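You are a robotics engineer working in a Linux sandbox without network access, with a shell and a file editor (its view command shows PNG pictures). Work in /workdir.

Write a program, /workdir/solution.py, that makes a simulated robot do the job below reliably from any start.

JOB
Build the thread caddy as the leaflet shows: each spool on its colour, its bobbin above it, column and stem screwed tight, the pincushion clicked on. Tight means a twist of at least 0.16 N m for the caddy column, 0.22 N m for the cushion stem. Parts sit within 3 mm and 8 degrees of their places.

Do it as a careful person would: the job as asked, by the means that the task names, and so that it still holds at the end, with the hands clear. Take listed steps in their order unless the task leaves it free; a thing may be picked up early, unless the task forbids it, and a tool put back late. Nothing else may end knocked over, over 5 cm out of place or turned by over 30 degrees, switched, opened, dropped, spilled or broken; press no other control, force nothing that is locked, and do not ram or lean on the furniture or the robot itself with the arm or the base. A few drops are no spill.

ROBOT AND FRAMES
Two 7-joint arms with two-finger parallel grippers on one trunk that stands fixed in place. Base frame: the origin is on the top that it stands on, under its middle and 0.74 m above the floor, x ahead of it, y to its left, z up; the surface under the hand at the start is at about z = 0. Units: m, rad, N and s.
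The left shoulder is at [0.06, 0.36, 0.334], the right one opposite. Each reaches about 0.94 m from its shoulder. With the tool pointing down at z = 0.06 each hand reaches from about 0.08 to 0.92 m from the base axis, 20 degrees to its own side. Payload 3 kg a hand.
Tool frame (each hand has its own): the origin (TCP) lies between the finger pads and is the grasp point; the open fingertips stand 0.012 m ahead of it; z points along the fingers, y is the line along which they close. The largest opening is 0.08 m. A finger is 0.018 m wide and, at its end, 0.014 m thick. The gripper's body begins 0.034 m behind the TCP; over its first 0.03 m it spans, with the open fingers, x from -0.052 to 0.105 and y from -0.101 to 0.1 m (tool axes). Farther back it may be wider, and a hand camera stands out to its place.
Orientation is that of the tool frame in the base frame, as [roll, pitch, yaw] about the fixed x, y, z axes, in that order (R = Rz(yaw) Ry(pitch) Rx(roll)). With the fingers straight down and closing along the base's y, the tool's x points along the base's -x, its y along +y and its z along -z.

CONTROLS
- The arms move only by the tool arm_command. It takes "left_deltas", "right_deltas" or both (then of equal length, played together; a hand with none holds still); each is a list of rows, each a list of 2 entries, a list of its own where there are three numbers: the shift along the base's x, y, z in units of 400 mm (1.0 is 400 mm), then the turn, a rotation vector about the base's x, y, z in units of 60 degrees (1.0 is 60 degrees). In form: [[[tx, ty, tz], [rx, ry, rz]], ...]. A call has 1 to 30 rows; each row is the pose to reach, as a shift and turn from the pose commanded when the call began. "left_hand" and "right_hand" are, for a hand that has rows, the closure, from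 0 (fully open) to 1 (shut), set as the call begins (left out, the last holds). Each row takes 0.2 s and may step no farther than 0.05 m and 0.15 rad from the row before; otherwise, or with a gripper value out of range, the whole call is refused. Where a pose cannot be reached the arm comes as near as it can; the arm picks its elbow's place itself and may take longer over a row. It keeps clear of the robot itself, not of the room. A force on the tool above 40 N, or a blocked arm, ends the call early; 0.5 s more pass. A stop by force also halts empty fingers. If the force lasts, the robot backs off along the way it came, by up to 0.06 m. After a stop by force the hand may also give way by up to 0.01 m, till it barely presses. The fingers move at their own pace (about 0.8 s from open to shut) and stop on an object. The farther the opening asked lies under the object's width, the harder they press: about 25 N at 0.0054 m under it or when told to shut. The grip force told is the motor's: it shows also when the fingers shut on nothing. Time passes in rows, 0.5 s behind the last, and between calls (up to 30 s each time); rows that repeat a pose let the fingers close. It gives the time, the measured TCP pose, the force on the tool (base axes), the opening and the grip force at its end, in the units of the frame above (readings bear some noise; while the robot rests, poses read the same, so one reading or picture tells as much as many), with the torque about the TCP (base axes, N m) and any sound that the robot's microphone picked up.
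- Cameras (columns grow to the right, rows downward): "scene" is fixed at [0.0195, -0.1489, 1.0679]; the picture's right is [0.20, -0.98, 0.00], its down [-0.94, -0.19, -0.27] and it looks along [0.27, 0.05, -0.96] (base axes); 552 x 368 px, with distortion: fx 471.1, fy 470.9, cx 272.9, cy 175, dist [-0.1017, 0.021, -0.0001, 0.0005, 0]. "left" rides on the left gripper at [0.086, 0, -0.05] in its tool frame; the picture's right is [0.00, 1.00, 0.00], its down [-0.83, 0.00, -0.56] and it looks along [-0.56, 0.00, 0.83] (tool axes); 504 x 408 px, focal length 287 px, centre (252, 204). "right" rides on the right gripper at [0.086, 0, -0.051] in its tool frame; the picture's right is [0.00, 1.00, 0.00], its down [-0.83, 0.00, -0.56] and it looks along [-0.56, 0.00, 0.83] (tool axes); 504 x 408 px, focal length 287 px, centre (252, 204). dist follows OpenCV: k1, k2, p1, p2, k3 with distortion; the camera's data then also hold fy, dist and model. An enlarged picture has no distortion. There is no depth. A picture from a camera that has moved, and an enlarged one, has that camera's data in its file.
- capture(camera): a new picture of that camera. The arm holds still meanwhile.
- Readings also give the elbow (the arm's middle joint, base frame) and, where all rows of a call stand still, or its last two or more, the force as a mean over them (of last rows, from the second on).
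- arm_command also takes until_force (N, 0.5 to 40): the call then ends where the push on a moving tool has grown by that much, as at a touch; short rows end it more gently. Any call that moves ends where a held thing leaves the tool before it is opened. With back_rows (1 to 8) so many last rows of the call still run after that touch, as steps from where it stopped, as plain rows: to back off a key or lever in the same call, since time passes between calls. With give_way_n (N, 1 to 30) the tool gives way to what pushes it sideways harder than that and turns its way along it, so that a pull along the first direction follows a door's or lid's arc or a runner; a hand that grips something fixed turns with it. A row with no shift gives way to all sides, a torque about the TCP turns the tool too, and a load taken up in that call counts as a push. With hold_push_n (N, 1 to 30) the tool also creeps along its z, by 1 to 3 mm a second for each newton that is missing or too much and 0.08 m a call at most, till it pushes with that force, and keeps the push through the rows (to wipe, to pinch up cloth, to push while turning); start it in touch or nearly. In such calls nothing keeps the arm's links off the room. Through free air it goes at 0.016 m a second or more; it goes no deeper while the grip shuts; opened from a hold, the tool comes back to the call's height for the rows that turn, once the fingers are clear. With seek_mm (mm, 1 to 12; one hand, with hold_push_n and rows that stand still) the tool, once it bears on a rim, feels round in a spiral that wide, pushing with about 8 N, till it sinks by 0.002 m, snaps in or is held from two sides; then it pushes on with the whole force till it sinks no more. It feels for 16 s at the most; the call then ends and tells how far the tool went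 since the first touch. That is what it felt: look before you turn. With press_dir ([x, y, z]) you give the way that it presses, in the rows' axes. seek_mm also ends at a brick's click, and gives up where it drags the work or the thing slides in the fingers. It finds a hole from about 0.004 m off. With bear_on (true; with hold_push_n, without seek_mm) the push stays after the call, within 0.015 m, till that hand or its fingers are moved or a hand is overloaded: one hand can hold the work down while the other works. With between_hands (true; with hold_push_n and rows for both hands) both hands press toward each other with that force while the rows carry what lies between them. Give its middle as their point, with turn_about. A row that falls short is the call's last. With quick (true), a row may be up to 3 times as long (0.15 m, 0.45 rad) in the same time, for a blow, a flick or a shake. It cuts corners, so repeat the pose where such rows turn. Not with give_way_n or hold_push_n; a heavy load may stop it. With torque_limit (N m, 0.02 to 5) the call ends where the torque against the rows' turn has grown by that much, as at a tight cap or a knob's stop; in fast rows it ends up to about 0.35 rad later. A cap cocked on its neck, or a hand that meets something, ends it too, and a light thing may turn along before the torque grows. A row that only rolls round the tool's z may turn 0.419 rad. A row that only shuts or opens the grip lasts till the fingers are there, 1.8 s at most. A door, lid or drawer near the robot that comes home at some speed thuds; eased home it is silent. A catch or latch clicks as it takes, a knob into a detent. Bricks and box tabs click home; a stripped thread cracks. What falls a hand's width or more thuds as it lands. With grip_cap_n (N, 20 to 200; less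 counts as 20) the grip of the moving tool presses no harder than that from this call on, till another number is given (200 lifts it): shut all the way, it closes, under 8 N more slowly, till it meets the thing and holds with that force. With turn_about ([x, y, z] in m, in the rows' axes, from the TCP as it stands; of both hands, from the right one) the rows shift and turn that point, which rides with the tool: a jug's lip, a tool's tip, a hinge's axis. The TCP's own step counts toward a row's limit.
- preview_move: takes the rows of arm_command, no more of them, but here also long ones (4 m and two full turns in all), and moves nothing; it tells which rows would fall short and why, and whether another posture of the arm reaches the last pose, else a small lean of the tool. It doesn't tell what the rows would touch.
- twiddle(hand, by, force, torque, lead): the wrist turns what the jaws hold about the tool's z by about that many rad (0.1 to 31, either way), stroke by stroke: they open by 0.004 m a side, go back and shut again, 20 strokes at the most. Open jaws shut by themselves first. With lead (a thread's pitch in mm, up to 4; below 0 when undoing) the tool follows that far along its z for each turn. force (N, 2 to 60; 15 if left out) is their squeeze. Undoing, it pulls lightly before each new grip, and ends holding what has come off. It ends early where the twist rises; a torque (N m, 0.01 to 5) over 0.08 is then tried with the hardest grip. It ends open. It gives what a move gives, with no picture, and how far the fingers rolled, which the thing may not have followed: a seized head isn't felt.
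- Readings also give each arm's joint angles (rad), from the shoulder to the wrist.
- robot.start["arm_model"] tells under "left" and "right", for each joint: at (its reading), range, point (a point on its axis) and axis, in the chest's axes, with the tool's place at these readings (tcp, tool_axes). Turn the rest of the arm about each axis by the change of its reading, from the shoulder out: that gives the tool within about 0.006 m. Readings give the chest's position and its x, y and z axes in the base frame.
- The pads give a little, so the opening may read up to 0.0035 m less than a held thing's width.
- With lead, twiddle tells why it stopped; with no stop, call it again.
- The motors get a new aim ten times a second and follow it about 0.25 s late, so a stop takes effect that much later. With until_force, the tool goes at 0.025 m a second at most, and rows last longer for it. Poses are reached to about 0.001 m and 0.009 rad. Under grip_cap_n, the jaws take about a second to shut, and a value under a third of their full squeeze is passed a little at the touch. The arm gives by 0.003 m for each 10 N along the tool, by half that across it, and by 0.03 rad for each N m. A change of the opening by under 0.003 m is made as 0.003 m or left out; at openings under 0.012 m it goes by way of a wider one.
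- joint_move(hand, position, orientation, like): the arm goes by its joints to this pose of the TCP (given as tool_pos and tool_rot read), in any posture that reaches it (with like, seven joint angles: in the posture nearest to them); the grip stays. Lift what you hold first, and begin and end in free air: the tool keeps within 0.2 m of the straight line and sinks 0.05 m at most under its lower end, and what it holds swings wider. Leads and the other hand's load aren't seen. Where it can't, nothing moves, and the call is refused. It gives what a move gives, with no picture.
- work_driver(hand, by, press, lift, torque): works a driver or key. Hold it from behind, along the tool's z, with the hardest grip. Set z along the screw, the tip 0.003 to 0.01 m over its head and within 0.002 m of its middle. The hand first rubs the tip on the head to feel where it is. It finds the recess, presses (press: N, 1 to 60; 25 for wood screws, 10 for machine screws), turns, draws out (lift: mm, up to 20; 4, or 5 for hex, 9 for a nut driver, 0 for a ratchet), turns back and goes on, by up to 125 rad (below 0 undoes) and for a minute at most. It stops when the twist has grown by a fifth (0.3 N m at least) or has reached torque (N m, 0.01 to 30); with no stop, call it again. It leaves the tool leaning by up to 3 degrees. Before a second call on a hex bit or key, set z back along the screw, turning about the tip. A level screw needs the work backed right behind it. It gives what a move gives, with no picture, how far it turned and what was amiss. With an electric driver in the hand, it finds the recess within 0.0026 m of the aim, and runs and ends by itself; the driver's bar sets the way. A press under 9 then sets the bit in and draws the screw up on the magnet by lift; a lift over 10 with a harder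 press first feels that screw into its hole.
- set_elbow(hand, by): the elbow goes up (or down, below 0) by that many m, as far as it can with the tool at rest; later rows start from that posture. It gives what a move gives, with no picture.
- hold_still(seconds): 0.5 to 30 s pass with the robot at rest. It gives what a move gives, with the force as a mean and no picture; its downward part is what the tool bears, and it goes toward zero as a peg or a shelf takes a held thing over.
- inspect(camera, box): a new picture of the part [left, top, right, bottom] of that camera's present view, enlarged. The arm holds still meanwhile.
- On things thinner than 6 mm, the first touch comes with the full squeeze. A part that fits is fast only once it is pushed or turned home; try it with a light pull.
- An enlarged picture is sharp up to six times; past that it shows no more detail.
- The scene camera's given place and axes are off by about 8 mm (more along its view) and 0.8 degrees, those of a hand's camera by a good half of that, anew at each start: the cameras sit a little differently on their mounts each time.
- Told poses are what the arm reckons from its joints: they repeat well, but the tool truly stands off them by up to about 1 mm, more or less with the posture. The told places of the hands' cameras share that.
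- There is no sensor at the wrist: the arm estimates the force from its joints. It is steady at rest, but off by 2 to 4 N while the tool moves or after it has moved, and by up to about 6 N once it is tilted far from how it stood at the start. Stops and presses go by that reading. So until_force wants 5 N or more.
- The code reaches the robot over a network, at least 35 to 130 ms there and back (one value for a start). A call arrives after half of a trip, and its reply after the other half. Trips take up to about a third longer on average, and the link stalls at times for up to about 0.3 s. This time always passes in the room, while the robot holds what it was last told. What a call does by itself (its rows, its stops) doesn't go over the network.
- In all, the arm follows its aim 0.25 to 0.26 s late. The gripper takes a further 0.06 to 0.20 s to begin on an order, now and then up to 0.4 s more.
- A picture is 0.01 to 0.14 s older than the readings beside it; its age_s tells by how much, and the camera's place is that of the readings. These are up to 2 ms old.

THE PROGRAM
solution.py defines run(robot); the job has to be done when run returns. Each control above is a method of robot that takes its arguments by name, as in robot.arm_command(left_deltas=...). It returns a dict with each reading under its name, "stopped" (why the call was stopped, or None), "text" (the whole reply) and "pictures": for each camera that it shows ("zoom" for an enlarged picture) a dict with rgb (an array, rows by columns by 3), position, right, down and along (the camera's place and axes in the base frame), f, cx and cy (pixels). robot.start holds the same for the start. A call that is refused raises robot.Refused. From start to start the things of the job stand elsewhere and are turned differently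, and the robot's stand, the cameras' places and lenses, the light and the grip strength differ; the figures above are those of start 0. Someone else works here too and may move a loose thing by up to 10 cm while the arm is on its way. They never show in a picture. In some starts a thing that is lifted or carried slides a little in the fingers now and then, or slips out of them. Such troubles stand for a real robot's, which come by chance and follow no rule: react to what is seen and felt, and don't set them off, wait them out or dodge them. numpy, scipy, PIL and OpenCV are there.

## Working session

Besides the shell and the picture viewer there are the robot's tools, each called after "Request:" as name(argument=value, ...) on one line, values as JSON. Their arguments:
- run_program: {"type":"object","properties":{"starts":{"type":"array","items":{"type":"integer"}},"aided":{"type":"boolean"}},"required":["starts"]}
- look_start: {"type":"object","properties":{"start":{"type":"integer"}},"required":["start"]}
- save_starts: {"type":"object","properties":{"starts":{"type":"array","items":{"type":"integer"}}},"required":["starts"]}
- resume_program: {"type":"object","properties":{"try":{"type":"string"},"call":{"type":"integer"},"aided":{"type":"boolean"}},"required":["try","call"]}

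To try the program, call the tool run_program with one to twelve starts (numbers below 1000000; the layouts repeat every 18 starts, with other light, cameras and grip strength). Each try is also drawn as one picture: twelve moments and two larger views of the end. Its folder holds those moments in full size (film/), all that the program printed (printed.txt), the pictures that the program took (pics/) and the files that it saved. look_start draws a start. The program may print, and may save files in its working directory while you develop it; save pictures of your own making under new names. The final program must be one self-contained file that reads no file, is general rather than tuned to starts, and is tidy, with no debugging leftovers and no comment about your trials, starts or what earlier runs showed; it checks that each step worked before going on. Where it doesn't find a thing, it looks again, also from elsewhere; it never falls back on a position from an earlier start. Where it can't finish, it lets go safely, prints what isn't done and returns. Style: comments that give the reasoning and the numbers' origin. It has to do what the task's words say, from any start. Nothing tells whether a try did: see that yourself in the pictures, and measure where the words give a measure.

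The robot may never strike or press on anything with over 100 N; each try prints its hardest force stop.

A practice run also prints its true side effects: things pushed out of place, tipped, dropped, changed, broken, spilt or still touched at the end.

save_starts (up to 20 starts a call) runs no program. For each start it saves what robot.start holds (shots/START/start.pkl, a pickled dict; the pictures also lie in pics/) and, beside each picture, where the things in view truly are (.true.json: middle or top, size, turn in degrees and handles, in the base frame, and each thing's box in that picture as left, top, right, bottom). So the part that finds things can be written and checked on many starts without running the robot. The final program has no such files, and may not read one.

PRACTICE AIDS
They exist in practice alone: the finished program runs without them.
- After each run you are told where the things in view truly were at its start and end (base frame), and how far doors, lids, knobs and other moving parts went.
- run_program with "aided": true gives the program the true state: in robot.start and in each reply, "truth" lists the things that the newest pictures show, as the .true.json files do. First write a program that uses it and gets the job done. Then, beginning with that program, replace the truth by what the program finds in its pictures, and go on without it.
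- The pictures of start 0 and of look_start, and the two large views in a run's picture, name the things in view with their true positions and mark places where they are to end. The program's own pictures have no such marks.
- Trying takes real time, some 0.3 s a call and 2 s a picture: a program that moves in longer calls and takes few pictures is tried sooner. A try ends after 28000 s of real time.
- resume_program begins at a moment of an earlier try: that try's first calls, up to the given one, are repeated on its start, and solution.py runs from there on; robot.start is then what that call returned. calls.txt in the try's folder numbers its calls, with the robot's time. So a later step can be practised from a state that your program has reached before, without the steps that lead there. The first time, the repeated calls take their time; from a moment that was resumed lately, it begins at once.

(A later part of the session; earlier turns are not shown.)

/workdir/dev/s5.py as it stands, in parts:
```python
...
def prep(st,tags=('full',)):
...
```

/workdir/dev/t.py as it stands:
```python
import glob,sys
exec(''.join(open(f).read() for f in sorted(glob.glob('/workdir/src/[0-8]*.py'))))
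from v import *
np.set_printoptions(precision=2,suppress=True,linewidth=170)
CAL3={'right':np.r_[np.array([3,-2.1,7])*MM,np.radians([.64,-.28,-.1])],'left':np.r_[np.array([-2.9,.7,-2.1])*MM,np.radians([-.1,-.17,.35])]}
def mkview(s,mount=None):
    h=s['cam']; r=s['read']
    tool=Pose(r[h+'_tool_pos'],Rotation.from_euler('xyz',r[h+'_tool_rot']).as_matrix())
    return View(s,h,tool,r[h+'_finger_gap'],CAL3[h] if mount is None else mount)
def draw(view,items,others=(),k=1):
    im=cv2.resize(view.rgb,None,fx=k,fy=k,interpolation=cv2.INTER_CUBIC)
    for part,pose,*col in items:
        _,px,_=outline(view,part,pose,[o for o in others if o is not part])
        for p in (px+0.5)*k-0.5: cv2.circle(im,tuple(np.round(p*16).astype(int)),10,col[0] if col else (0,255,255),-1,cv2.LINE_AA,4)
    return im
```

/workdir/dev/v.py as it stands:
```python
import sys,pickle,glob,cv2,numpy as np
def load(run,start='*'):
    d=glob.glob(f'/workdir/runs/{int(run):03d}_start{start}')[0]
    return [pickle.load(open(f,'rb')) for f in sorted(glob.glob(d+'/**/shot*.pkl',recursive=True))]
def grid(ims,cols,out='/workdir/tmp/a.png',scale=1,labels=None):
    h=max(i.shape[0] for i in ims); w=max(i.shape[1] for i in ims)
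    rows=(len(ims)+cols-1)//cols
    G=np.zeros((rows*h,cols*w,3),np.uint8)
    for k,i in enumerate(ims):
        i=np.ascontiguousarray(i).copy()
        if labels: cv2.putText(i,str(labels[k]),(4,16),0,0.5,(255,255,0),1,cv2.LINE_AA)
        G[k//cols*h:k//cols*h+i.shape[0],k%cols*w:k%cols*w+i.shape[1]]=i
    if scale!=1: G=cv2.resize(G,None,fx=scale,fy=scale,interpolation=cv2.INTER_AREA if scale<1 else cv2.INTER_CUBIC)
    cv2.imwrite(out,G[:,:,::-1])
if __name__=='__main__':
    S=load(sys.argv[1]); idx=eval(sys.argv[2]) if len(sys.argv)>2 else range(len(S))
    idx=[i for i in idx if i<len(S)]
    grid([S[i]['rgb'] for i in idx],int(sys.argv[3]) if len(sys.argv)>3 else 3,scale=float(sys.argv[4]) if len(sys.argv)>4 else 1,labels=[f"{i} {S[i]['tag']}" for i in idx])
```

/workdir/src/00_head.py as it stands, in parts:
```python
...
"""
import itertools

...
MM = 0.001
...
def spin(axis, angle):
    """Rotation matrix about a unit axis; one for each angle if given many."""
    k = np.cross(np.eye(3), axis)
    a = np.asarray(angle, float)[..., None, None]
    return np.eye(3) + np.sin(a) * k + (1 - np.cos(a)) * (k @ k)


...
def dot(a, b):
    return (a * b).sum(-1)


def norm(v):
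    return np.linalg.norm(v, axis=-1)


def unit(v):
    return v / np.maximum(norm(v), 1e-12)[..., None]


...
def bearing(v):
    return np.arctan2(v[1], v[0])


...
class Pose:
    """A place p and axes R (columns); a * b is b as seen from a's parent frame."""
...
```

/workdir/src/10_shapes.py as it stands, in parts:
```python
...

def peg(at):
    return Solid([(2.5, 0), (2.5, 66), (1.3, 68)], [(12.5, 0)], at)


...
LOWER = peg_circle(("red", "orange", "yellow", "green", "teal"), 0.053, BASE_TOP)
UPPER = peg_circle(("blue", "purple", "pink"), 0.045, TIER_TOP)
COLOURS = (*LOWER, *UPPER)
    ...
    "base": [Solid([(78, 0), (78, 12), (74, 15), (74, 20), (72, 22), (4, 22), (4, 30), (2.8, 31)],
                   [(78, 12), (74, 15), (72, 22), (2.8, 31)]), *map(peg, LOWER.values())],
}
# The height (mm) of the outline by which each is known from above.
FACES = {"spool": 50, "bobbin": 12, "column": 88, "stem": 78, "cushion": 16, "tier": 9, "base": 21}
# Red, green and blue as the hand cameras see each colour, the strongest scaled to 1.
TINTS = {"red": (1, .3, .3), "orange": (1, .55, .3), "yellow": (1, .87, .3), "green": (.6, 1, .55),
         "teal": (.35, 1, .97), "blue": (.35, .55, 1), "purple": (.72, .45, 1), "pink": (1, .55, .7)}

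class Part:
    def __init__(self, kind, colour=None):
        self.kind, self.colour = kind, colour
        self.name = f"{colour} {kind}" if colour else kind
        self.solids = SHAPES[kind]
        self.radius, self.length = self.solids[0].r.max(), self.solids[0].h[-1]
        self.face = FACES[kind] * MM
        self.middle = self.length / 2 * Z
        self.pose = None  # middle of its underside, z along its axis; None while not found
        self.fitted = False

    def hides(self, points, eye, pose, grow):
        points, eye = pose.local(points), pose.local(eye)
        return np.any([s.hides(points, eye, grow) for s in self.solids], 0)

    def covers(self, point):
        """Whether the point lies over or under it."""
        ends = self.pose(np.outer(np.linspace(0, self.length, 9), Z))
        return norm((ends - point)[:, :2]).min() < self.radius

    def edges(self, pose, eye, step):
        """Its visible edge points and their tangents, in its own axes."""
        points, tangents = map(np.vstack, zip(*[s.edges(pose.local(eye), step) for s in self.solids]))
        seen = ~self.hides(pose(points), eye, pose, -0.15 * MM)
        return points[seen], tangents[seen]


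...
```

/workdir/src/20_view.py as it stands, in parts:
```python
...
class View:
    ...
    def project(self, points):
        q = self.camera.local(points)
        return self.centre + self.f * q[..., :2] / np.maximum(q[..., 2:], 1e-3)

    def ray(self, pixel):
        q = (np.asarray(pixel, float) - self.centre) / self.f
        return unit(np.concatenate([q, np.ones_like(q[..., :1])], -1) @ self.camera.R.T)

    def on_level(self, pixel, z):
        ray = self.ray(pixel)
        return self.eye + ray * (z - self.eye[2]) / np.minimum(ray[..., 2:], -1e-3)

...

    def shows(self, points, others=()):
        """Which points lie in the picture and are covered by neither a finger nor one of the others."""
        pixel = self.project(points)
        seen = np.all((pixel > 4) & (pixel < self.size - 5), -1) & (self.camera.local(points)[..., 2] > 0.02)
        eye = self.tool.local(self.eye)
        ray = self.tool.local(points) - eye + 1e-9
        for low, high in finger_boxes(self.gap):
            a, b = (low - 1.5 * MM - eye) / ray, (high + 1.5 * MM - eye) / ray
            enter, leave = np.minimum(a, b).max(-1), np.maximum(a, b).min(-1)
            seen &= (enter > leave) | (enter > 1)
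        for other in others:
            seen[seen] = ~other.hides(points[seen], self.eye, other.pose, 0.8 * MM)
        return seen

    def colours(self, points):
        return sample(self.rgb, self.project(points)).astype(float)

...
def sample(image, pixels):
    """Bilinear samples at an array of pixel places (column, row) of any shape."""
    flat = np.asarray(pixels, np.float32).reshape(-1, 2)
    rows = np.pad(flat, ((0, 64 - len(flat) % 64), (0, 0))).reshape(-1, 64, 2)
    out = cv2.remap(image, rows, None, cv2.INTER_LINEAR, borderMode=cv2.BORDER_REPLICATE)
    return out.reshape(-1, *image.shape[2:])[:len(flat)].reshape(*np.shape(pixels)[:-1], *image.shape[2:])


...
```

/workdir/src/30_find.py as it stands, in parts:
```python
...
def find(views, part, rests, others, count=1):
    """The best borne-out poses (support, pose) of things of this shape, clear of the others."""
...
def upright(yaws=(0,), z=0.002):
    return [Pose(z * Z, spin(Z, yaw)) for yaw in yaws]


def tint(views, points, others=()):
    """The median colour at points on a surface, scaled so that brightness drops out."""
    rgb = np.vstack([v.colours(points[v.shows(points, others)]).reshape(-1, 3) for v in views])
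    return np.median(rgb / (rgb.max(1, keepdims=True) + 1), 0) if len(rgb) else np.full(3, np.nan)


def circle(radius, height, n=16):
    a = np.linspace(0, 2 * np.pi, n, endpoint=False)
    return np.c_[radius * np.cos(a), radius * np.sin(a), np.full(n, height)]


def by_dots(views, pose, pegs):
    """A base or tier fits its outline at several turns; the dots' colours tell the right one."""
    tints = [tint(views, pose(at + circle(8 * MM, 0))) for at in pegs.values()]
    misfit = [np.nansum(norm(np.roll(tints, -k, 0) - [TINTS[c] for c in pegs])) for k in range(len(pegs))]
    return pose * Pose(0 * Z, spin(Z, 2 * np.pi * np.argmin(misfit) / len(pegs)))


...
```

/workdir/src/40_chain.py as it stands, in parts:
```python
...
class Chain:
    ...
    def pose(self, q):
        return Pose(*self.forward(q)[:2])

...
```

View /workdir/tmp/a.png

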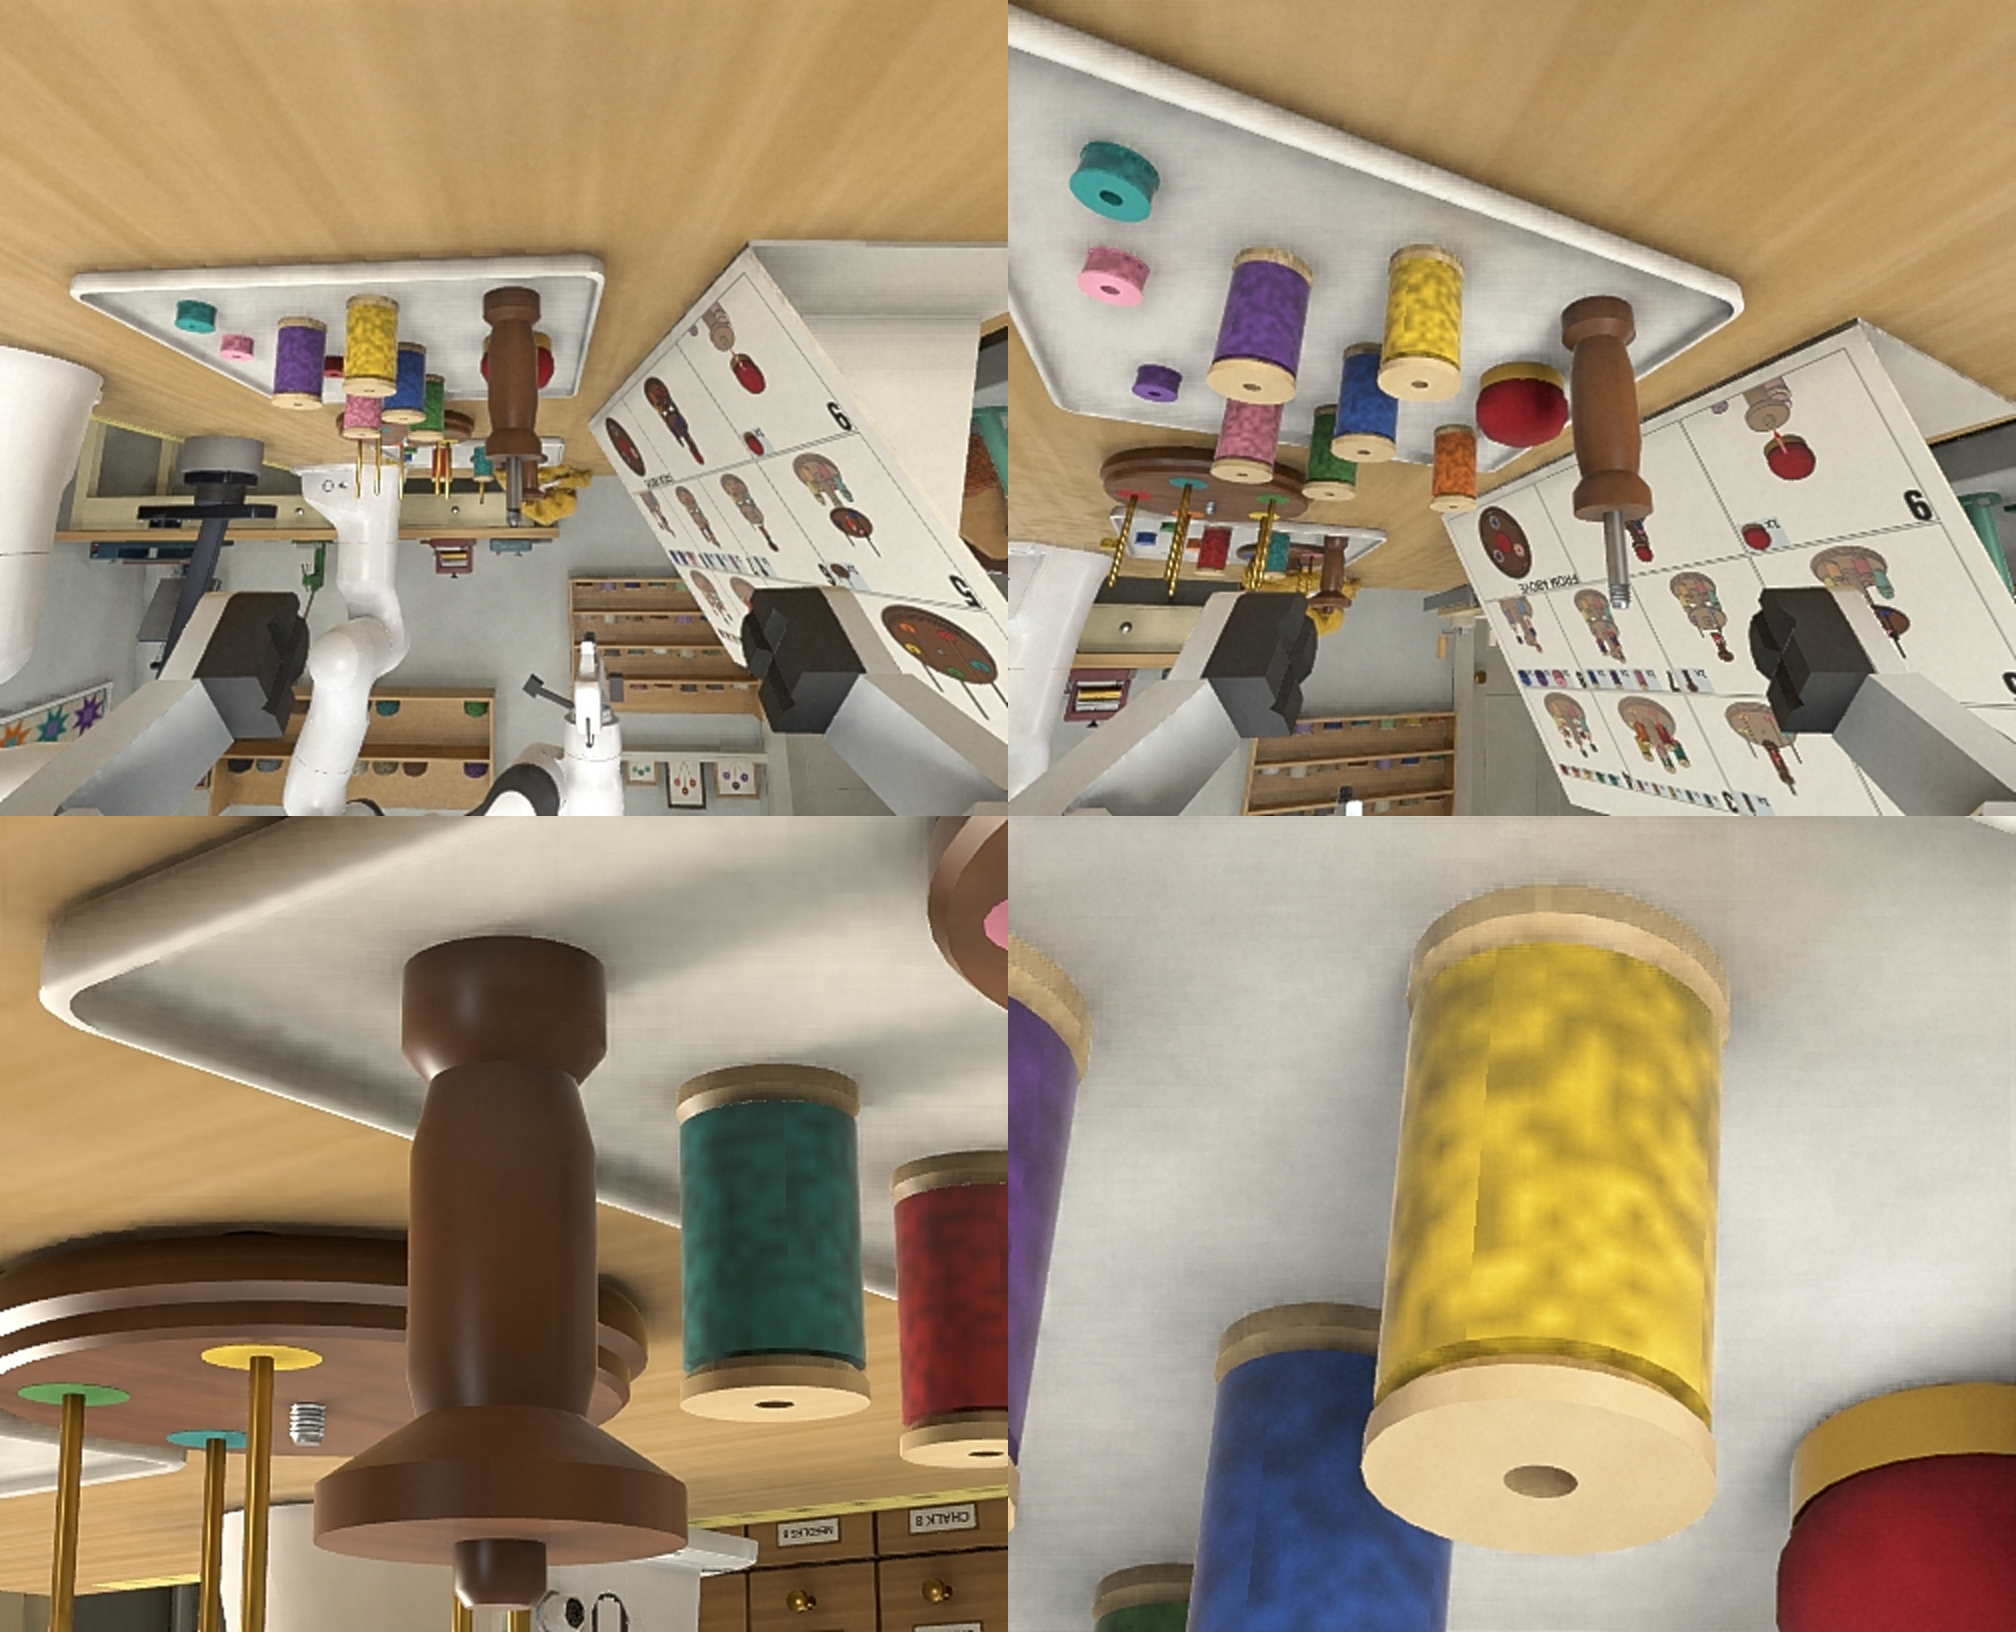

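```bash
cd /workdir/dev; cat > s9.py <<'E'
from s5 import *
S7=load(7); a,b=mkview(S7[1]),mkview(S7[3])
def px(x,y): return (np.array([x,y])+.5)/2-.5
n1=a.on_level(px(748,245),0); f1=a.on_level(px(590,425),0); n2=b.on_level(px(1857-1008,320),0); f2=b.on_level(px(1447-1008,510),0)
print(n1,n2,f1,f2,norm(n2-f2))
d=unit(f2-n2)
def onplane(v,p,o): r=v.ray(p); return v.eye+r*((o-v.eye)@d)/(r@d)
for v,p,o in((a,px(1008,590),n1),(b,px(2016-1008,585),n2),(b,px(564,805),f2)):
    q=onplane(v,p,o)-o; print(q*1000,np.degrees(np.arctan2(q[2],norm(q[:2]))),norm(q))
# pole
def onx(v,p): r=v.ray(p); return v.eye+r*(0-v.eye[1])/r[1]
for p in ((182,445),(265,445),(182,475),(137,512),(277,512),(185,530),(225,530),(160,600),(200,600),(145,680)): print(p,onx(a,px(*p))*1000)
# tray
def tray_score(V,x):
    cx,cy,yaw,w,l,h=x; P=Pose([cx,cy,h],spin(Z,yaw)); t=np.linspace(-.85,.85,60); tot=0
    for v in V:
        for ax,sg in itertools.product((0,1),(-1,1)):
            pts=np.zeros((60,3)); pts[:,ax]=sg*(w,l)[ax]/2; pts[:,1-ax]=t*(w,l)[1-ax]/2; tan=np.eye(3)[1-ax]
            ok=v.shows(P(pts)); pts=pts[ok]
            if len(pts)<5: continue
            p=v.project(P(pts)); n=unit(v.project(P(pts+tan*1e-4))-p)[:,::-1]*[1,-1]
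            A,B=sample(v.log,p+.8*n),sample(v.log,p-.8*n)
            g=np.abs((A[:,0]-A[:,2])-(B[:,0]-B[:,2])); tot+=g.sum()
    return -tot
from scipy.optimize import minimize
S,V,B,out=prep(6,('full','quad')); V=[v for v in V if v.f>300]
for x0 in ([.295,.388,0,.27,.25,.01],[.29,-.133,0,.27,.25,.01]):
    x=np.array(x0)
    for it in range(5):
        for i in range(6):
            d=np.linspace(-1,1,21)*(.008,.008,.04,.012,.012,.006)[i]/(1+it); x[i]+=d[np.argmin([tray_score(V,x+np.eye(6)[i]*k) for k in d])]
    print(x*1000)
E
python3 s9.py
```

```text
[0.59 0.44 0.  ] [0.6  0.45 0.  ] [0.5  0.01 0.  ] [0.51 0.04 0.  ] 0.4143781952896568
[ 91.76 -19.81 154.27] 58.679497090688066 0.18058690002283856
[ 77.76 -16.78 112.91] 54.83458050863452 0.1381177228424208
[141.32 -30.5  265.  ] 61.3839863349451 0.30187283115749564
(182, 445) [-65.4    0.     6.77]
(265, 445) [63.49  0.   10.53]
(182, 475) [-59.54   0.    49.05]
(137, 512) [-123.43    0.     99.17]
(277, 512) [ 89.97   0.   100.87]
(185, 530) [-44.57  -0.   123.84]
(225, 530) [ 15.95   0.   123.98]
(160, 600) [-69.69  -0.   214.79]
(200, 600) [-10.01   0.   213.7 ]
(145, 680) [-77.1   0.  313.6]
[302.47 390.16 -11.67 269.76 249.46  11.84]
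[ 296.4  -130.07   -9.87  272.1   251.6     9.8 ]
```

```bash
cd /workdir/dev; cat > s1.py <<'E'
from t import *
S=load(9,7); S0=load(9,0); S7=load(7)
ims=[S[13]['rgb'],S[14]['rgb'],S[34]['rgb'],S[38]['rgb'],S0[39]['rgb'],S0[38]['rgb'],cv2.resize(S7[1]['rgb'][190:394,0:252],None,fx=2,fy=2,interpolation=cv2.INTER_CUBIC),cv2.resize(S7[6]['rgb'][100:304,252:504],None,fx=2,fy=2,interpolation=cv2.INTER_CUBIC)]
grid(ims,4)
E
python3 s1.py
```

```text
(no output)
```

View /workdir/tmp/a.png

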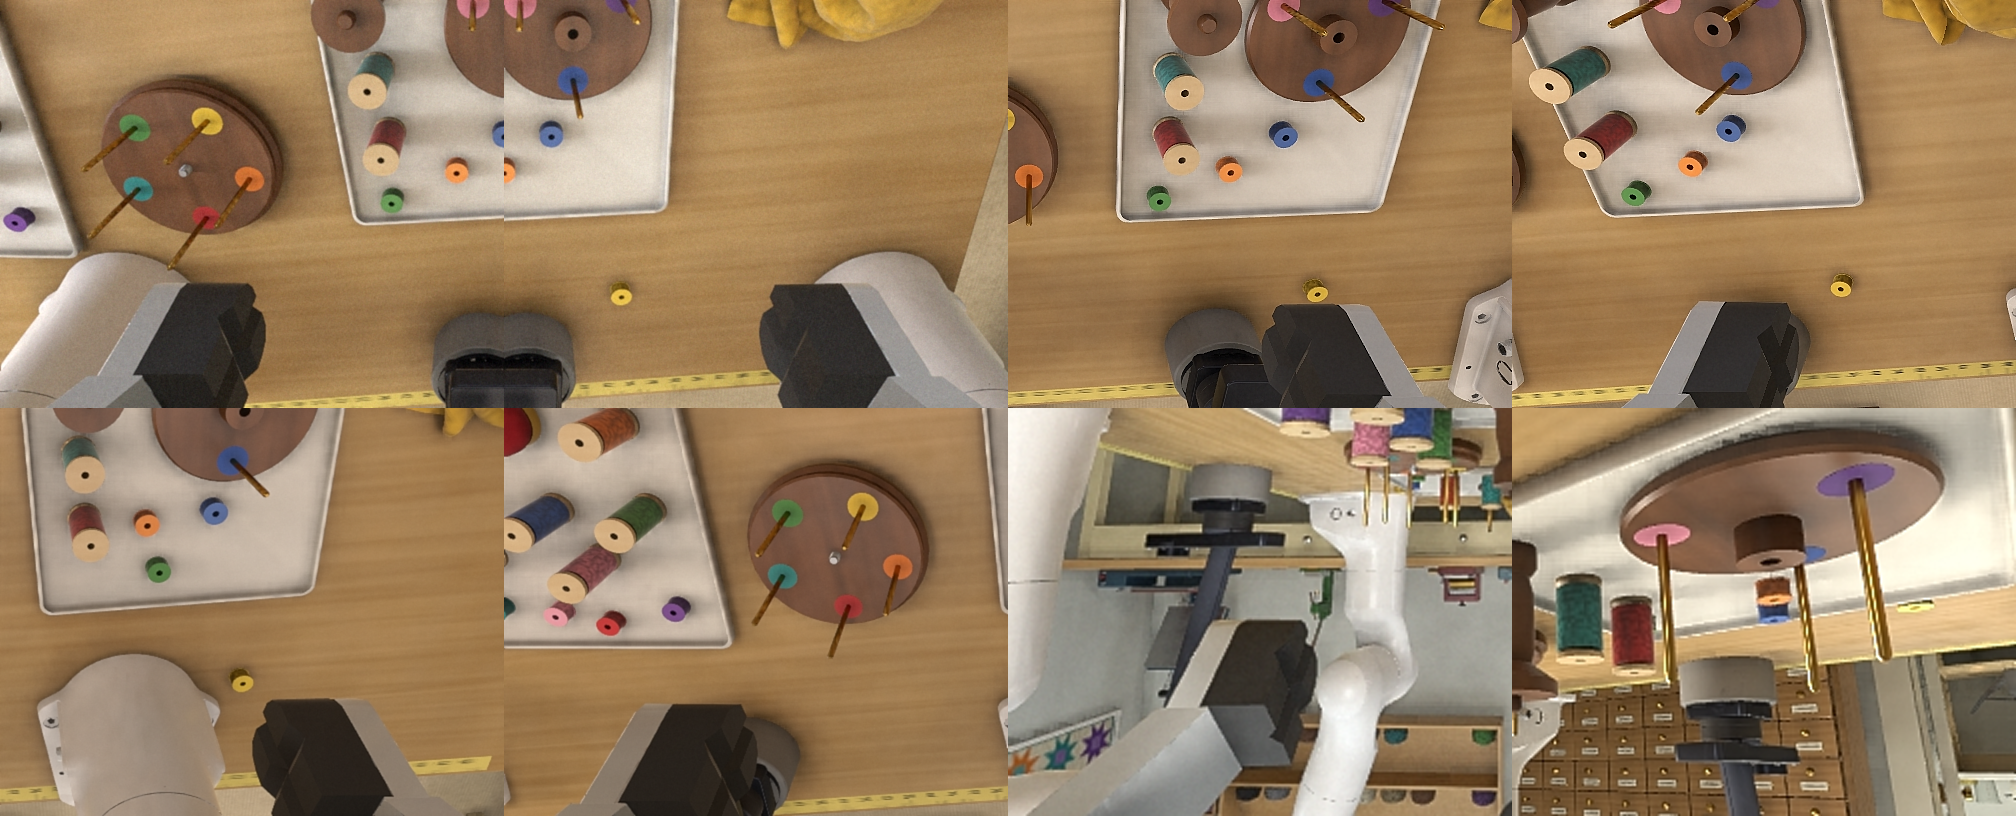

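```bash
cd /workdir
python3 - <<'E'
s=open('/workdir/src/10_shapes.py').read()
s=s.replace('''

def peg(at):''','''
    def skin(self, step):
        """Points all over its surface."""
        r, h = np.r_[0, self.r, 0], np.r_[self.h[0], self.h, self.h[-1]]
        profile = np.vstack([np.linspace(a, b, int(norm(b - a) / step) + 1, endpoint=False)
                             for a, b in zip(np.c_[r, h], np.c_[r, h][1:])])
        return np.vstack([circle(r, h, int(2 * np.pi * r / step) + 1) for r, h in profile]) + self.at


class Rim:
    """A tray's rim, 270 by 250 mm, 12 mm high and 6 mm wide."""
    half, h = np.array([0.135, 0.125]), np.array([0.0, 0.012])
    r = half

    def sides(self, step, inset, end):
        points, tangents = [], []
        for axis, sign in itertools.product((0, 1), (-1, 1)):
            along = np.arange(end - self.half[1 - axis], self.half[1 - axis] - end, step)
            points.append(np.outer(along, np.eye(3)[1 - axis]) + sign * (self.half[axis] - inset) * np.eye(3)[axis])
            tangents.append(np.tile(np.eye(3)[1 - axis], (len(along), 1)))
        return np.vstack(points) + self.h[1] * Z, np.vstack(tangents)

    def edges(self, eye, step):
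        return self.sides(step, 0, 0.015)

    def hides(self, points, eye, grow):
        return np.zeros(len(points), bool)

    def skin(self, step):
        return np.vstack([self.sides(step, inset, 0)[0] for inset in (0, 6 * MM)])


def circle(radius, height, n=16):
    a = np.linspace(0, 2 * np.pi, n, endpoint=False)
    return np.c_[radius * np.cos(a), radius * np.sin(a), np.full(n, height)]


def peg(at):''')
s=s.replace('''*map(peg, LOWER.values())],
}''','''*map(peg, LOWER.values())],
    "tray": [Rim()],
}''')
s=s.replace('"base": 21}','"base": 21, "tray": 12}')
s=s.replace('''        self.middle = self.length / 2 * Z
''','''        self.middle = self.length / 2 * Z
        self.skin = np.vstack([s.skin(5 * MM) for s in self.solids])
''')
open('/workdir/src/10_shapes.py','w').write(s)
s=open('/workdir/src/30_find.py').read()
a=s.index('def circle('); b=s.index('def by_dots')
s=s[:a]+s[b:]
s=s.replace('''def by_dots''','''def thread_tint(views, part, pose, others):
    """A bobbin's ends have its colour; a spool shows it only on its side."""
    if part.kind == "bobbin":
        points = np.vstack([circle(6.7 * MM, -0.1 * MM), circle(6.7 * MM, part.length + 0.1 * MM)])
    else:
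        points = np.vstack([circle(14.2 * MM, h * MM) for h in (12, 20, 28, 36)])
    return tint(views, pose(points), [*others, part.at(pose)], 0)


def by_dots''')
s=s.replace('''def tint(views, points, others=()):''','''def tint(views, points, others=(), grow=0.8 * MM):''').replace("v.shows(points, others)]).reshape","v.shows(points, others, grow)]).reshape")
open('/workdir/src/30_find.py','w').write(s)
s=open('/workdir/src/20_view.py').read()
s=s.replace("def shows(self, points, others=()):","def shows(self, points, others=(), grow=0.8 * MM):").replace("other.pose, 0.8 * MM)","other.pose, grow)")
open('/workdir/src/20_view.py','w').write(s)
s=open('/workdir/src/10_shapes.py').read()
s=s.replace('''    def hides(self, points, eye, pose, grow):''','''    def at(self, pose):
        twin = copy.copy(self)
        twin.pose = pose
        return twin

    def hides(self, points, eye, pose, grow):''')
open('/workdir/src/10_shapes.py','w').write(s)
s=open('/workdir/src/00_head.py').read()
s=s.replace('import itertools','import copy\nimport itertools')
open('/workdir/src/00_head.py','w').write(s)
E
cd dev; cat > s10.py <<'E'
from s5 import *
rows={'spool':[], 'bobbin':[], 'dot':[]}
for st in map(int,sys.argv[1:]):
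    S,V,B,out=prep(st); t=time.time()
    T=Part('tray'); f=find(V,T,upright(bearing(B.pose.R[:,0])+np.radians(np.arange(-20,21,2.5)),0),[],3)
    print(st,round(time.time()-t,1),[(round(s,2),np.round(p.p*1000),round(np.degrees(bearing(p.R[:,0])))) for s,p in f])
    K=[Part(k).at(Pose(p,R)) for k,p,R,_ in pickle.load(open(f'../tmp/det{st}.pkl','rb'))]
    for kind in('spool','bobbin'):
        L=[k for k in K if k.kind==kind]; ti=np.array([thread_tint(V,k,k.pose,[o for o in K if o is not k and norm(o.pose.p-k.pose.p)<.15]) for k in L])
        C=norm(ti[:,None]-np.array([TINTS[c] for c in COLOURS])); i,j=linear_sum_assignment(np.nan_to_num(C,nan=.5))
        rows[kind].append(ti[np.argsort(j)])
    rows['dot'].append([tint(V,K[0].pose(a+circle(8*MM,0))) for a in LOWER.values()]+[tint(V,K[1].pose(a+circle(8*MM,0))) for a in UPPER.values()])
for k,r in rows.items():
    r=np.array(r); print(k)
    for i,c in enumerate(COLOURS): print(c,np.nanmedian(r[:,i],0),norm(r[:,i]-np.nanmedian(r[:,i],0)))
E
python3 s10.py 0 1 2 4 6 7 8 10 11 14 16 17 | sed 's/array//g;s/np.float64//g'
```

```text
0 1.4 [((0.97), ([ 331., -380.,    1.]), 5), ((0.96), ([286., 111.,   0.]), 0), ((0.5), ([ 319., -139.,   -0.]), 0)]
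1 1.5 [((0.97), ([377., 361.,  -0.]), -4), ((0.93), ([ 338., -158.,   -0.]), -4), ((0.82), ([670., 248.,  -3.]), 1)]
2 1.5 [((0.96), ([351., 277.,  -1.]), 1), ((0.94), ([ 389., -225.,    0.]), 11), ((0.72), ([660., 399.,   0.]), 9)]
4 1.5 [((0.92), ([284., 513.,  -0.]), 2), ((0.92), ([333.,  -1.,   0.]), 6), ((0.43), ([290., 763.,   1.]), 4)]
6 1.4 [((0.98), ([303., 390.,  -1.]), -1), ((0.96), ([ 297., -129.,   -0.]), -1), ((0.42), ([300., 124.,   2.]), 0)]
7 1.4 [((0.96), ([311.,   4.,   1.]), 3), ((0.92), ([268., 511.,   0.]), -1), ((0.52), ([278., 253.,   0.]), 3)]
8 1.4 [((0.95), ([331., 349.,   1.]), -2), ((0.92), ([ 309., -154.,    1.]), 5), ((0.48), ([288.,  98.,  -1.]), -1)]
10 1.5 [((0.95), ([342., 472.,   1.]), -2), ((0.93), ([316., -47.,  -0.]), -3), ((0.44), ([341., 221.,  -1.]), -3)]
11 1.4 [((0.98), ([314., 404.,  -1.]), 2), ((0.92), ([ 335., -106.,   -1.]), 6), ((0.57), ([  71., -166.,   -0.]), 3)]
14 1.4 [((0.95), ([386., 325.,   0.]), -4), ((0.95), ([ 353., -197.,    1.]), -3), ((0.84), ([666., 244.,   5.]), -4)]
16 1.4 [((0.94), ([354., -64.,   1.]), -3), ((0.82), ([377., 455.,   2.]), -3), ((0.65), ([680., 315.,  -0.]), -1)]
17 1.4 [((0.94), ([337., 282.,   2.]), 5), ((0.92), ([ 394., -237.,    1.]), 7), ((0.5), ([610., 216.,  -1.]), 2)]
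spool
red [0.99 0.66 0.59] [0.06 0.01 0.04 0.09 0.08 0.03 0.06 0.01 0.13 0.07 0.02 0.03]
orange [0.99 0.71 0.54] [0.01 0.04 0.01 0.01 0.03 0.05 0.03 0.1  0.06 0.08 0.03 0.06]
yellow [0.99 0.83 0.55] [0.03 0.12 0.02 0.   0.01 0.02 0.04 0.07 0.03 0.15 0.   0.02]
green [0.97 0.99 0.73] [0.03 0.04 0.01 0.04 0.04 0.01 0.02 0.05 0.03 0.11 0.02 0.05]
teal [0.92 0.99 0.88] [0.02 0.01 0.01 0.04 0.03 0.03 0.02 0.05 0.04 0.09 0.01 0.06]
blue [0.98 0.88 0.99] [0.   0.07 0.02 0.03 0.03 0.03 0.01 0.1  0.07 0.16 0.06 0.07]
purple [0.99 0.83 0.89] [0.04 0.07 0.   0.01 0.04 0.02 0.04 0.06 0.06 0.1  0.01 0.04]
pink [0.99 0.73 0.68] [0.01 0.07 0.01 0.02 0.05 0.02 0.06 0.06 0.05 0.15 0.04 0.03]
bobbin
red [1.   0.43 0.41] [0.04 0.08 0.   0.06 0.09 0.01 0.02 0.02 0.09 0.01 0.02 0.03]
orange [1.   0.68 0.42] [0.09 0.04 0.02 0.02 0.07 0.02 0.12 0.05 0.07 0.08 0.01 0.05]
yellow [1.   0.87 0.4 ] [0.07 0.03 0.08 0.09 0.04 0.05 0.15 0.02 0.06 0.13 0.02 0.1 ]
green [0.74 0.99 0.62] [0.05 0.04 0.02 0.07 0.05 0.02 0.04 0.06 0.03 0.04 0.06 0.06]
teal [0.55 0.99 0.95] [0.01 0.04 0.06 0.02 0.03 0.03 0.   0.05 0.05 0.03 0.06 0.04]
blue [0.6  0.72 0.99] [0.05 0.04 0.02 0.02 0.05 0.02 0.04 0.05 0.02 0.05 0.01 0.06]
purple [0.88 0.63 0.99] [0.03 0.08 0.03 0.01 0.04 0.04 0.05 0.04 0.06 0.07 0.01 0.02]
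pink [1.   0.74 0.78] [0.   0.08 0.08 0.04 0.1  0.09 0.   0.05 0.11 0.04 0.06 0.22]
dot
red [0.99 0.37 0.34] [0.03 0.03 0.02 0.   0.05 0.03 0.03 0.03 0.04 0.05 0.01 0.05]
orange [1.   0.56 0.29] [0.05 0.01 0.   0.   0.04 0.04 0.06 0.02 0.03 0.04 0.01 0.03]
yellow [1.   0.81 0.31] [0.03 0.02 0.01 0.01 0.04 0.02 0.02 0.03 0.03 0.06 0.01 0.03]
green [0.68 0.99 0.56] [0.01 0.04 0.02 0.01 0.04 0.   0.04 0.03 0.02 0.05 0.01 0.03]
teal [0.52 0.99 0.93] [0.01 0.05 0.04 0.   0.02 0.01 0.02 0.05 0.02 0.05 0.01 0.04]
blue [0.52 0.63 0.99] [0.   0.   0.09 0.01 0.01 0.02 0.01 0.01 0.   0.04 0.02 0.05]
purple [0.89 0.6  0.99] [0.02 0.03 0.07 0.02 0.04 0.03 0.05 0.05 0.03 0.08 0.02 0.07]
pink [1.   0.62 0.66] [0.03 0.01 0.02 0.01 0.05 0.03 0.02 0.03 0.05 0.05 0.03 0.03]
```

```bash
cd /workdir; python3 - <<'E'
s=open('/workdir/src/30_find.py').read()
a=s.index('def tint('); b=s.index('def by_dots')
s=s[:a]+'''def tint(views, points, normals, others=()):
    """The median colour at points of a surface, from the views that face them
    well enough, scaled so that brightness drops out."""
    rgb = [np.zeros((0, 3))]
    for view in views:
        facing = points[dot(unit(view.eye - points), normals) > 0.3]
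        rgb.append(view.colours(facing[view.shows(facing, others)]))
    rgb = np.vstack(rgb)
    return np.median(rgb / (rgb.max(1, keepdims=True) + 1), 0) if len(rgb) else np.full(3, np.nan)


def thread_tint(views, part, pose, others):
    """A bobbin's ends have its colour; a spool shows it only on its side."""
    if part.kind == "bobbin":
        points = np.vstack([circle(6.7 * MM, h) for h in (0, part.length)])
        normals = np.repeat([-Z, Z], len(points) // 2, 0)
    else:
        points = np.vstack([circle(14 * MM, h * MM) for h in (16, 22, 28, 34)])
        normals = unit(points * [1, 1, 0])
    return tint(views, pose(points), normals @ pose.R.T, others)


'''+s[b:]
s=s.replace("pose(at + circle(8 * MM, 0))) for","pose(at + circle(8 * MM, 0)), Z) for")
open('/workdir/src/30_find.py','w').write(s)
s=open('/workdir/src/20_view.py').read()
s=s.replace("def shows(self, points, others=(), grow=0.8 * MM):","def shows(self, points, others=()):").replace("other.pose, grow)","other.pose, 0.8 * MM)")
open('/workdir/src/20_view.py','w').write(s)
E
cd dev; sed -i 's/circle(8\*MM,0)))/circle(8*MM,0)),Z)/g; /f=find(V,T/d; /print(st,round/d' s10.py;  python3 s10.py 0 1 2 4 6 7 8 10 11 14 16 17 | sed 's/array//g;s/np.float64//g' | head -9
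```

```text
spool
red [0.99 0.5  0.45] [0.05 0.02 0.08 0.02 0.06 0.01 0.04 0.05 0.06 0.06 0.01 0.03]
orange [0.99 0.59 0.38] [0.07 0.06 0.02 0.04 0.01 0.01 0.02 0.03 0.04 0.06 0.02 0.02]
yellow [0.99 0.78 0.39] [0.02 0.02 0.01 0.   0.02 0.03 0.03 0.03 0.02 0.06 0.03 0.01]
green [0.83 0.99 0.66] [0.05 0.04 0.01 0.04 0.04 0.   0.05 0.04 0.04 0.08 0.04 0.02]
teal [0.72 0.99 0.89] [0.08 0.02 0.04 0.04 0.03 0.06 0.07 0.07 0.04 0.09 0.06 0.05]
blue [0.73 0.78 0.99] [0.01 0.06 0.06 0.01 0.08 0.03 0.09 0.06 0.09 0.08 0.08 0.03]
purple [0.99 0.75 0.96] [0.03 0.01 0.02 0.03 0.09 0.03 0.05 0.05 0.04 0.09 0.01 0.04]
pink [0.99 0.63 0.63] [0.04 0.03 0.01 0.01 0.04 0.01 0.04 0.05 0.02 0.12 0.02 0.04]
```

```bash
cd /workdir/dev; sed 's/S,V,B,out=prep(st); t=time.time()/S,V,B,out=prep(st,("full","quad")); V=[v for v in V if v.f>300]/' s10.py > s10b.py;  python3 s10b.py 0 1 2 4 6 7 8 10 11 14 16 17 | sed 's/array//g;s/np.float64//g' | head -18; python3 - <<'E'
from t import *
S7=load(7)
for i in (1,3,5):
    v=mkview(S7[i]); P=Part('spool')
    print([thread_tint([v],P,Pose([x,y,.004]),[]) for x,y in ((.399,.421),(.34,.40),(.455,.26))])
E
```

```text
spool
red [0.99 0.5  0.45] [0.02 0.04 0.08 0.04 0.06 0.02 0.03 0.05 0.06 0.05 0.01 0.05]
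orange [0.99 0.58 0.37] [0.07 0.06 0.04 0.03 0.   0.02 0.01 0.07 0.02 0.07 0.01 0.04]
yellow [0.99 0.78 0.39] [0.02 0.03 0.01 0.02 0.01 0.01 0.04 0.04 0.02 0.05 0.04 0.01]
green [0.83 0.99 0.67] [0.05 0.04 0.01 0.03 0.03 0.02 0.04 0.03 0.04 0.07 0.04 0.02]
teal [0.72 0.99 0.9 ] [0.04 0.01 0.04 0.02 0.02 0.06 0.04 0.07 0.04 0.1  0.07 0.05]
blue [0.73 0.78 0.99] [0.01 0.07 0.05 0.   0.06 0.01 0.06 0.03 0.11 0.05 0.05 0.01]
purple [0.99 0.76 0.97] [0.04 0.03 0.03 0.   0.07 0.02 0.04 0.04 0.05 0.1  0.01 0.03]
pink [0.99 0.64 0.63] [0.03 0.03 0.01 0.02 0.03 0.   0.04 0.06 0.03 0.12 0.02 0.04]
bobbin
red [0.99 0.4  0.39] [0.05 0.14 0.   0.02 0.09 0.01 0.03 0.02 0.1  0.01 0.01 0.05]
orange [1.   0.66 0.38] [0.09 0.07 0.02 0.02 0.09 0.04 0.06 0.03 0.06 0.05 0.02 0.03]
yellow [1.   0.86 0.37] [0.09 0.06 0.09 0.01 0.07 0.06 0.14 0.05 0.07 0.17 0.01 0.06]
green [0.71 0.99 0.6 ] [0.06 0.02 0.02 0.05 0.06 0.01 0.04 0.06 0.04 0.04 0.08 0.07]
teal [0.51 0.99 0.95] [0.01 0.05 0.01 0.01 0.04 0.04 0.   0.04 0.04 0.04 0.08 0.04]
blue [0.58 0.7  0.99] [0.02 0.04 0.04 0.02 0.06 0.03 0.01 0.04 0.03 0.15 0.02 0.07]
purple [0.88 0.6  0.99] [0.02 0.08 0.08 0.01 0.03 0.05 0.04 0.05 0.04 0.08 0.01 0.03]
pink [1.   0.69 0.73] [0.01 0.12 0.04 0.03 0.08 0.07 0.02 0.1  0.07 0.07 0.01 0.09]
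[array([0.99, 0.82, 0.28]), array([0.82, 0.58, 0.99]), array([0.99, 0.67, 0.45])]
[array([0.99, 0.83, 0.3 ]), array([0.82, 0.57, 0.99]), array([0.99, 0.56, 0.27])]
[array([0.99, 0.83, 0.3 ]), array([nan, nan, nan]), array([nan, nan, nan])]
```

```bash
cd /workdir; python3 - <<'E'
s=open('/workdir/src/10_shapes.py').read()
a=s.index('TINTS = '); b=s.index('\n\nclass Part:')
s=s[:a]+'''TINTS = {"red": (1, .40, .38), "orange": (1, .60, .34), "yellow": (1, .83, .35), "green": (.70, 1, .58),
         "teal": (.52, 1, .94), "blue": (.55, .67, 1), "purple": (.88, .60, 1), "pink": (1, .66, .70)}
'''+s[b:]
open('/workdir/src/10_shapes.py','w').write(s)
s=open('/workdir/src/30_find.py').read()
s=s.replace('''def by_dots''','''def unlike(tints, colours):
    """A table of how unlike each tint is to each colour. Sheen whitens a thread
    by its angle to the camera, so the hue counts for more than the saturation."""
    def code(rgb):
        chroma = np.asarray(rgb) @ np.array([[1, 0], [-0.5, 0.866], [-0.5, -0.866]])
        return np.c_[unit(chroma), norm(chroma)]
    return np.nan_to_num(norm(code(tints)[:, None] - code([TINTS[c] for c in colours])) ** 2, nan=1.0)


def by_dots''')
s=s.replace('''    misfit = [np.nansum(norm(np.roll(tints, -k, 0) - [TINTS[c] for c in pegs])) for k in range(len(pegs))]
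''','''    misfit = [np.trace(unlike(np.roll(tints, -k, 0), pegs)) for k in range(len(pegs))]
''')
open('/workdir/src/30_find.py','w').write(s)
E
cd dev; cat > s11.py <<'E'
from s5 import *
for st in map(int,sys.argv[1:]):
    S,V,B,out=prep(st)
    K=[Part(k).at(Pose(p,R)) for k,p,R,_ in pickle.load(open(f'../tmp/det{st}.pkl','rb'))]
    o=[]
    for kind in('spool','bobbin'):
        L=[k for k in K if k.kind==kind]; ti=np.array([thread_tint(V,k,k.pose,[o for o in K if o is not k and norm(o.pose.p-k.pose.p)<.15]) for k in L])
        C=unlike(ti,COLOURS); i,j=linear_sum_assignment(C); C=C[np.argsort(j)]; d=np.diag(C)
        M=C+C.T-d[:,None]-d+np.eye(8)*9; a,b=np.unravel_index(M.argmin(),M.shape)
        o.append(f"{kind} worst {d.max():.2f} {COLOURS[d.argmax()]} margin {M.min():.3f} {COLOURS[a]}/{COLOURS[b]}")
    print(st,o, round(np.degrees(bearing(K[1].pose.R[:,0]))))
E
python3 s11.py 0 1 2 4 6 7 8 10 11 14 16 17
```

```text
0 ['spool worst 0.24 purple margin 0.120 red/pink', 'bobbin worst 0.01 purple margin 0.256 red/pink'] 5
1 ['spool worst 0.14 purple margin 0.103 red/pink', 'bobbin worst 0.07 pink margin 0.280 red/pink'] -5
2 ['spool worst 0.23 purple margin 0.088 red/pink', 'bobbin worst 0.01 orange margin 0.197 red/pink'] 8
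4 ['spool worst 0.20 teal margin 0.101 red/pink', 'bobbin worst 0.03 yellow margin 0.197 red/pink'] 6
6 ['spool worst 0.58 purple margin 0.107 red/pink', 'bobbin worst 0.02 pink margin 0.283 orange/yellow'] -1
7 ['spool worst 0.14 purple margin 0.117 red/pink', 'bobbin worst 0.04 pink margin 0.252 orange/yellow'] 2
8 ['spool worst 0.39 purple margin 0.107 red/pink', 'bobbin worst 0.09 orange margin 0.247 pink/red'] 6
10 ['spool worst 0.04 purple margin 0.149 red/pink', 'bobbin worst 0.03 pink margin 0.273 red/pink'] -1
11 ['spool worst 0.32 purple margin 0.123 pink/red', 'bobbin worst 0.03 purple margin 0.210 red/pink'] 7
14 ['spool worst 0.03 teal margin 0.145 pink/red', 'bobbin worst 0.06 yellow margin 0.274 red/pink'] -2
16 ['spool worst 0.20 purple margin 0.091 pink/red', 'bobbin worst 0.01 green margin 0.207 red/pink'] 0
17 ['spool worst 0.07 green margin 0.128 red/pink', 'bobbin worst 0.04 pink margin 0.077 red/pink'] 7
```

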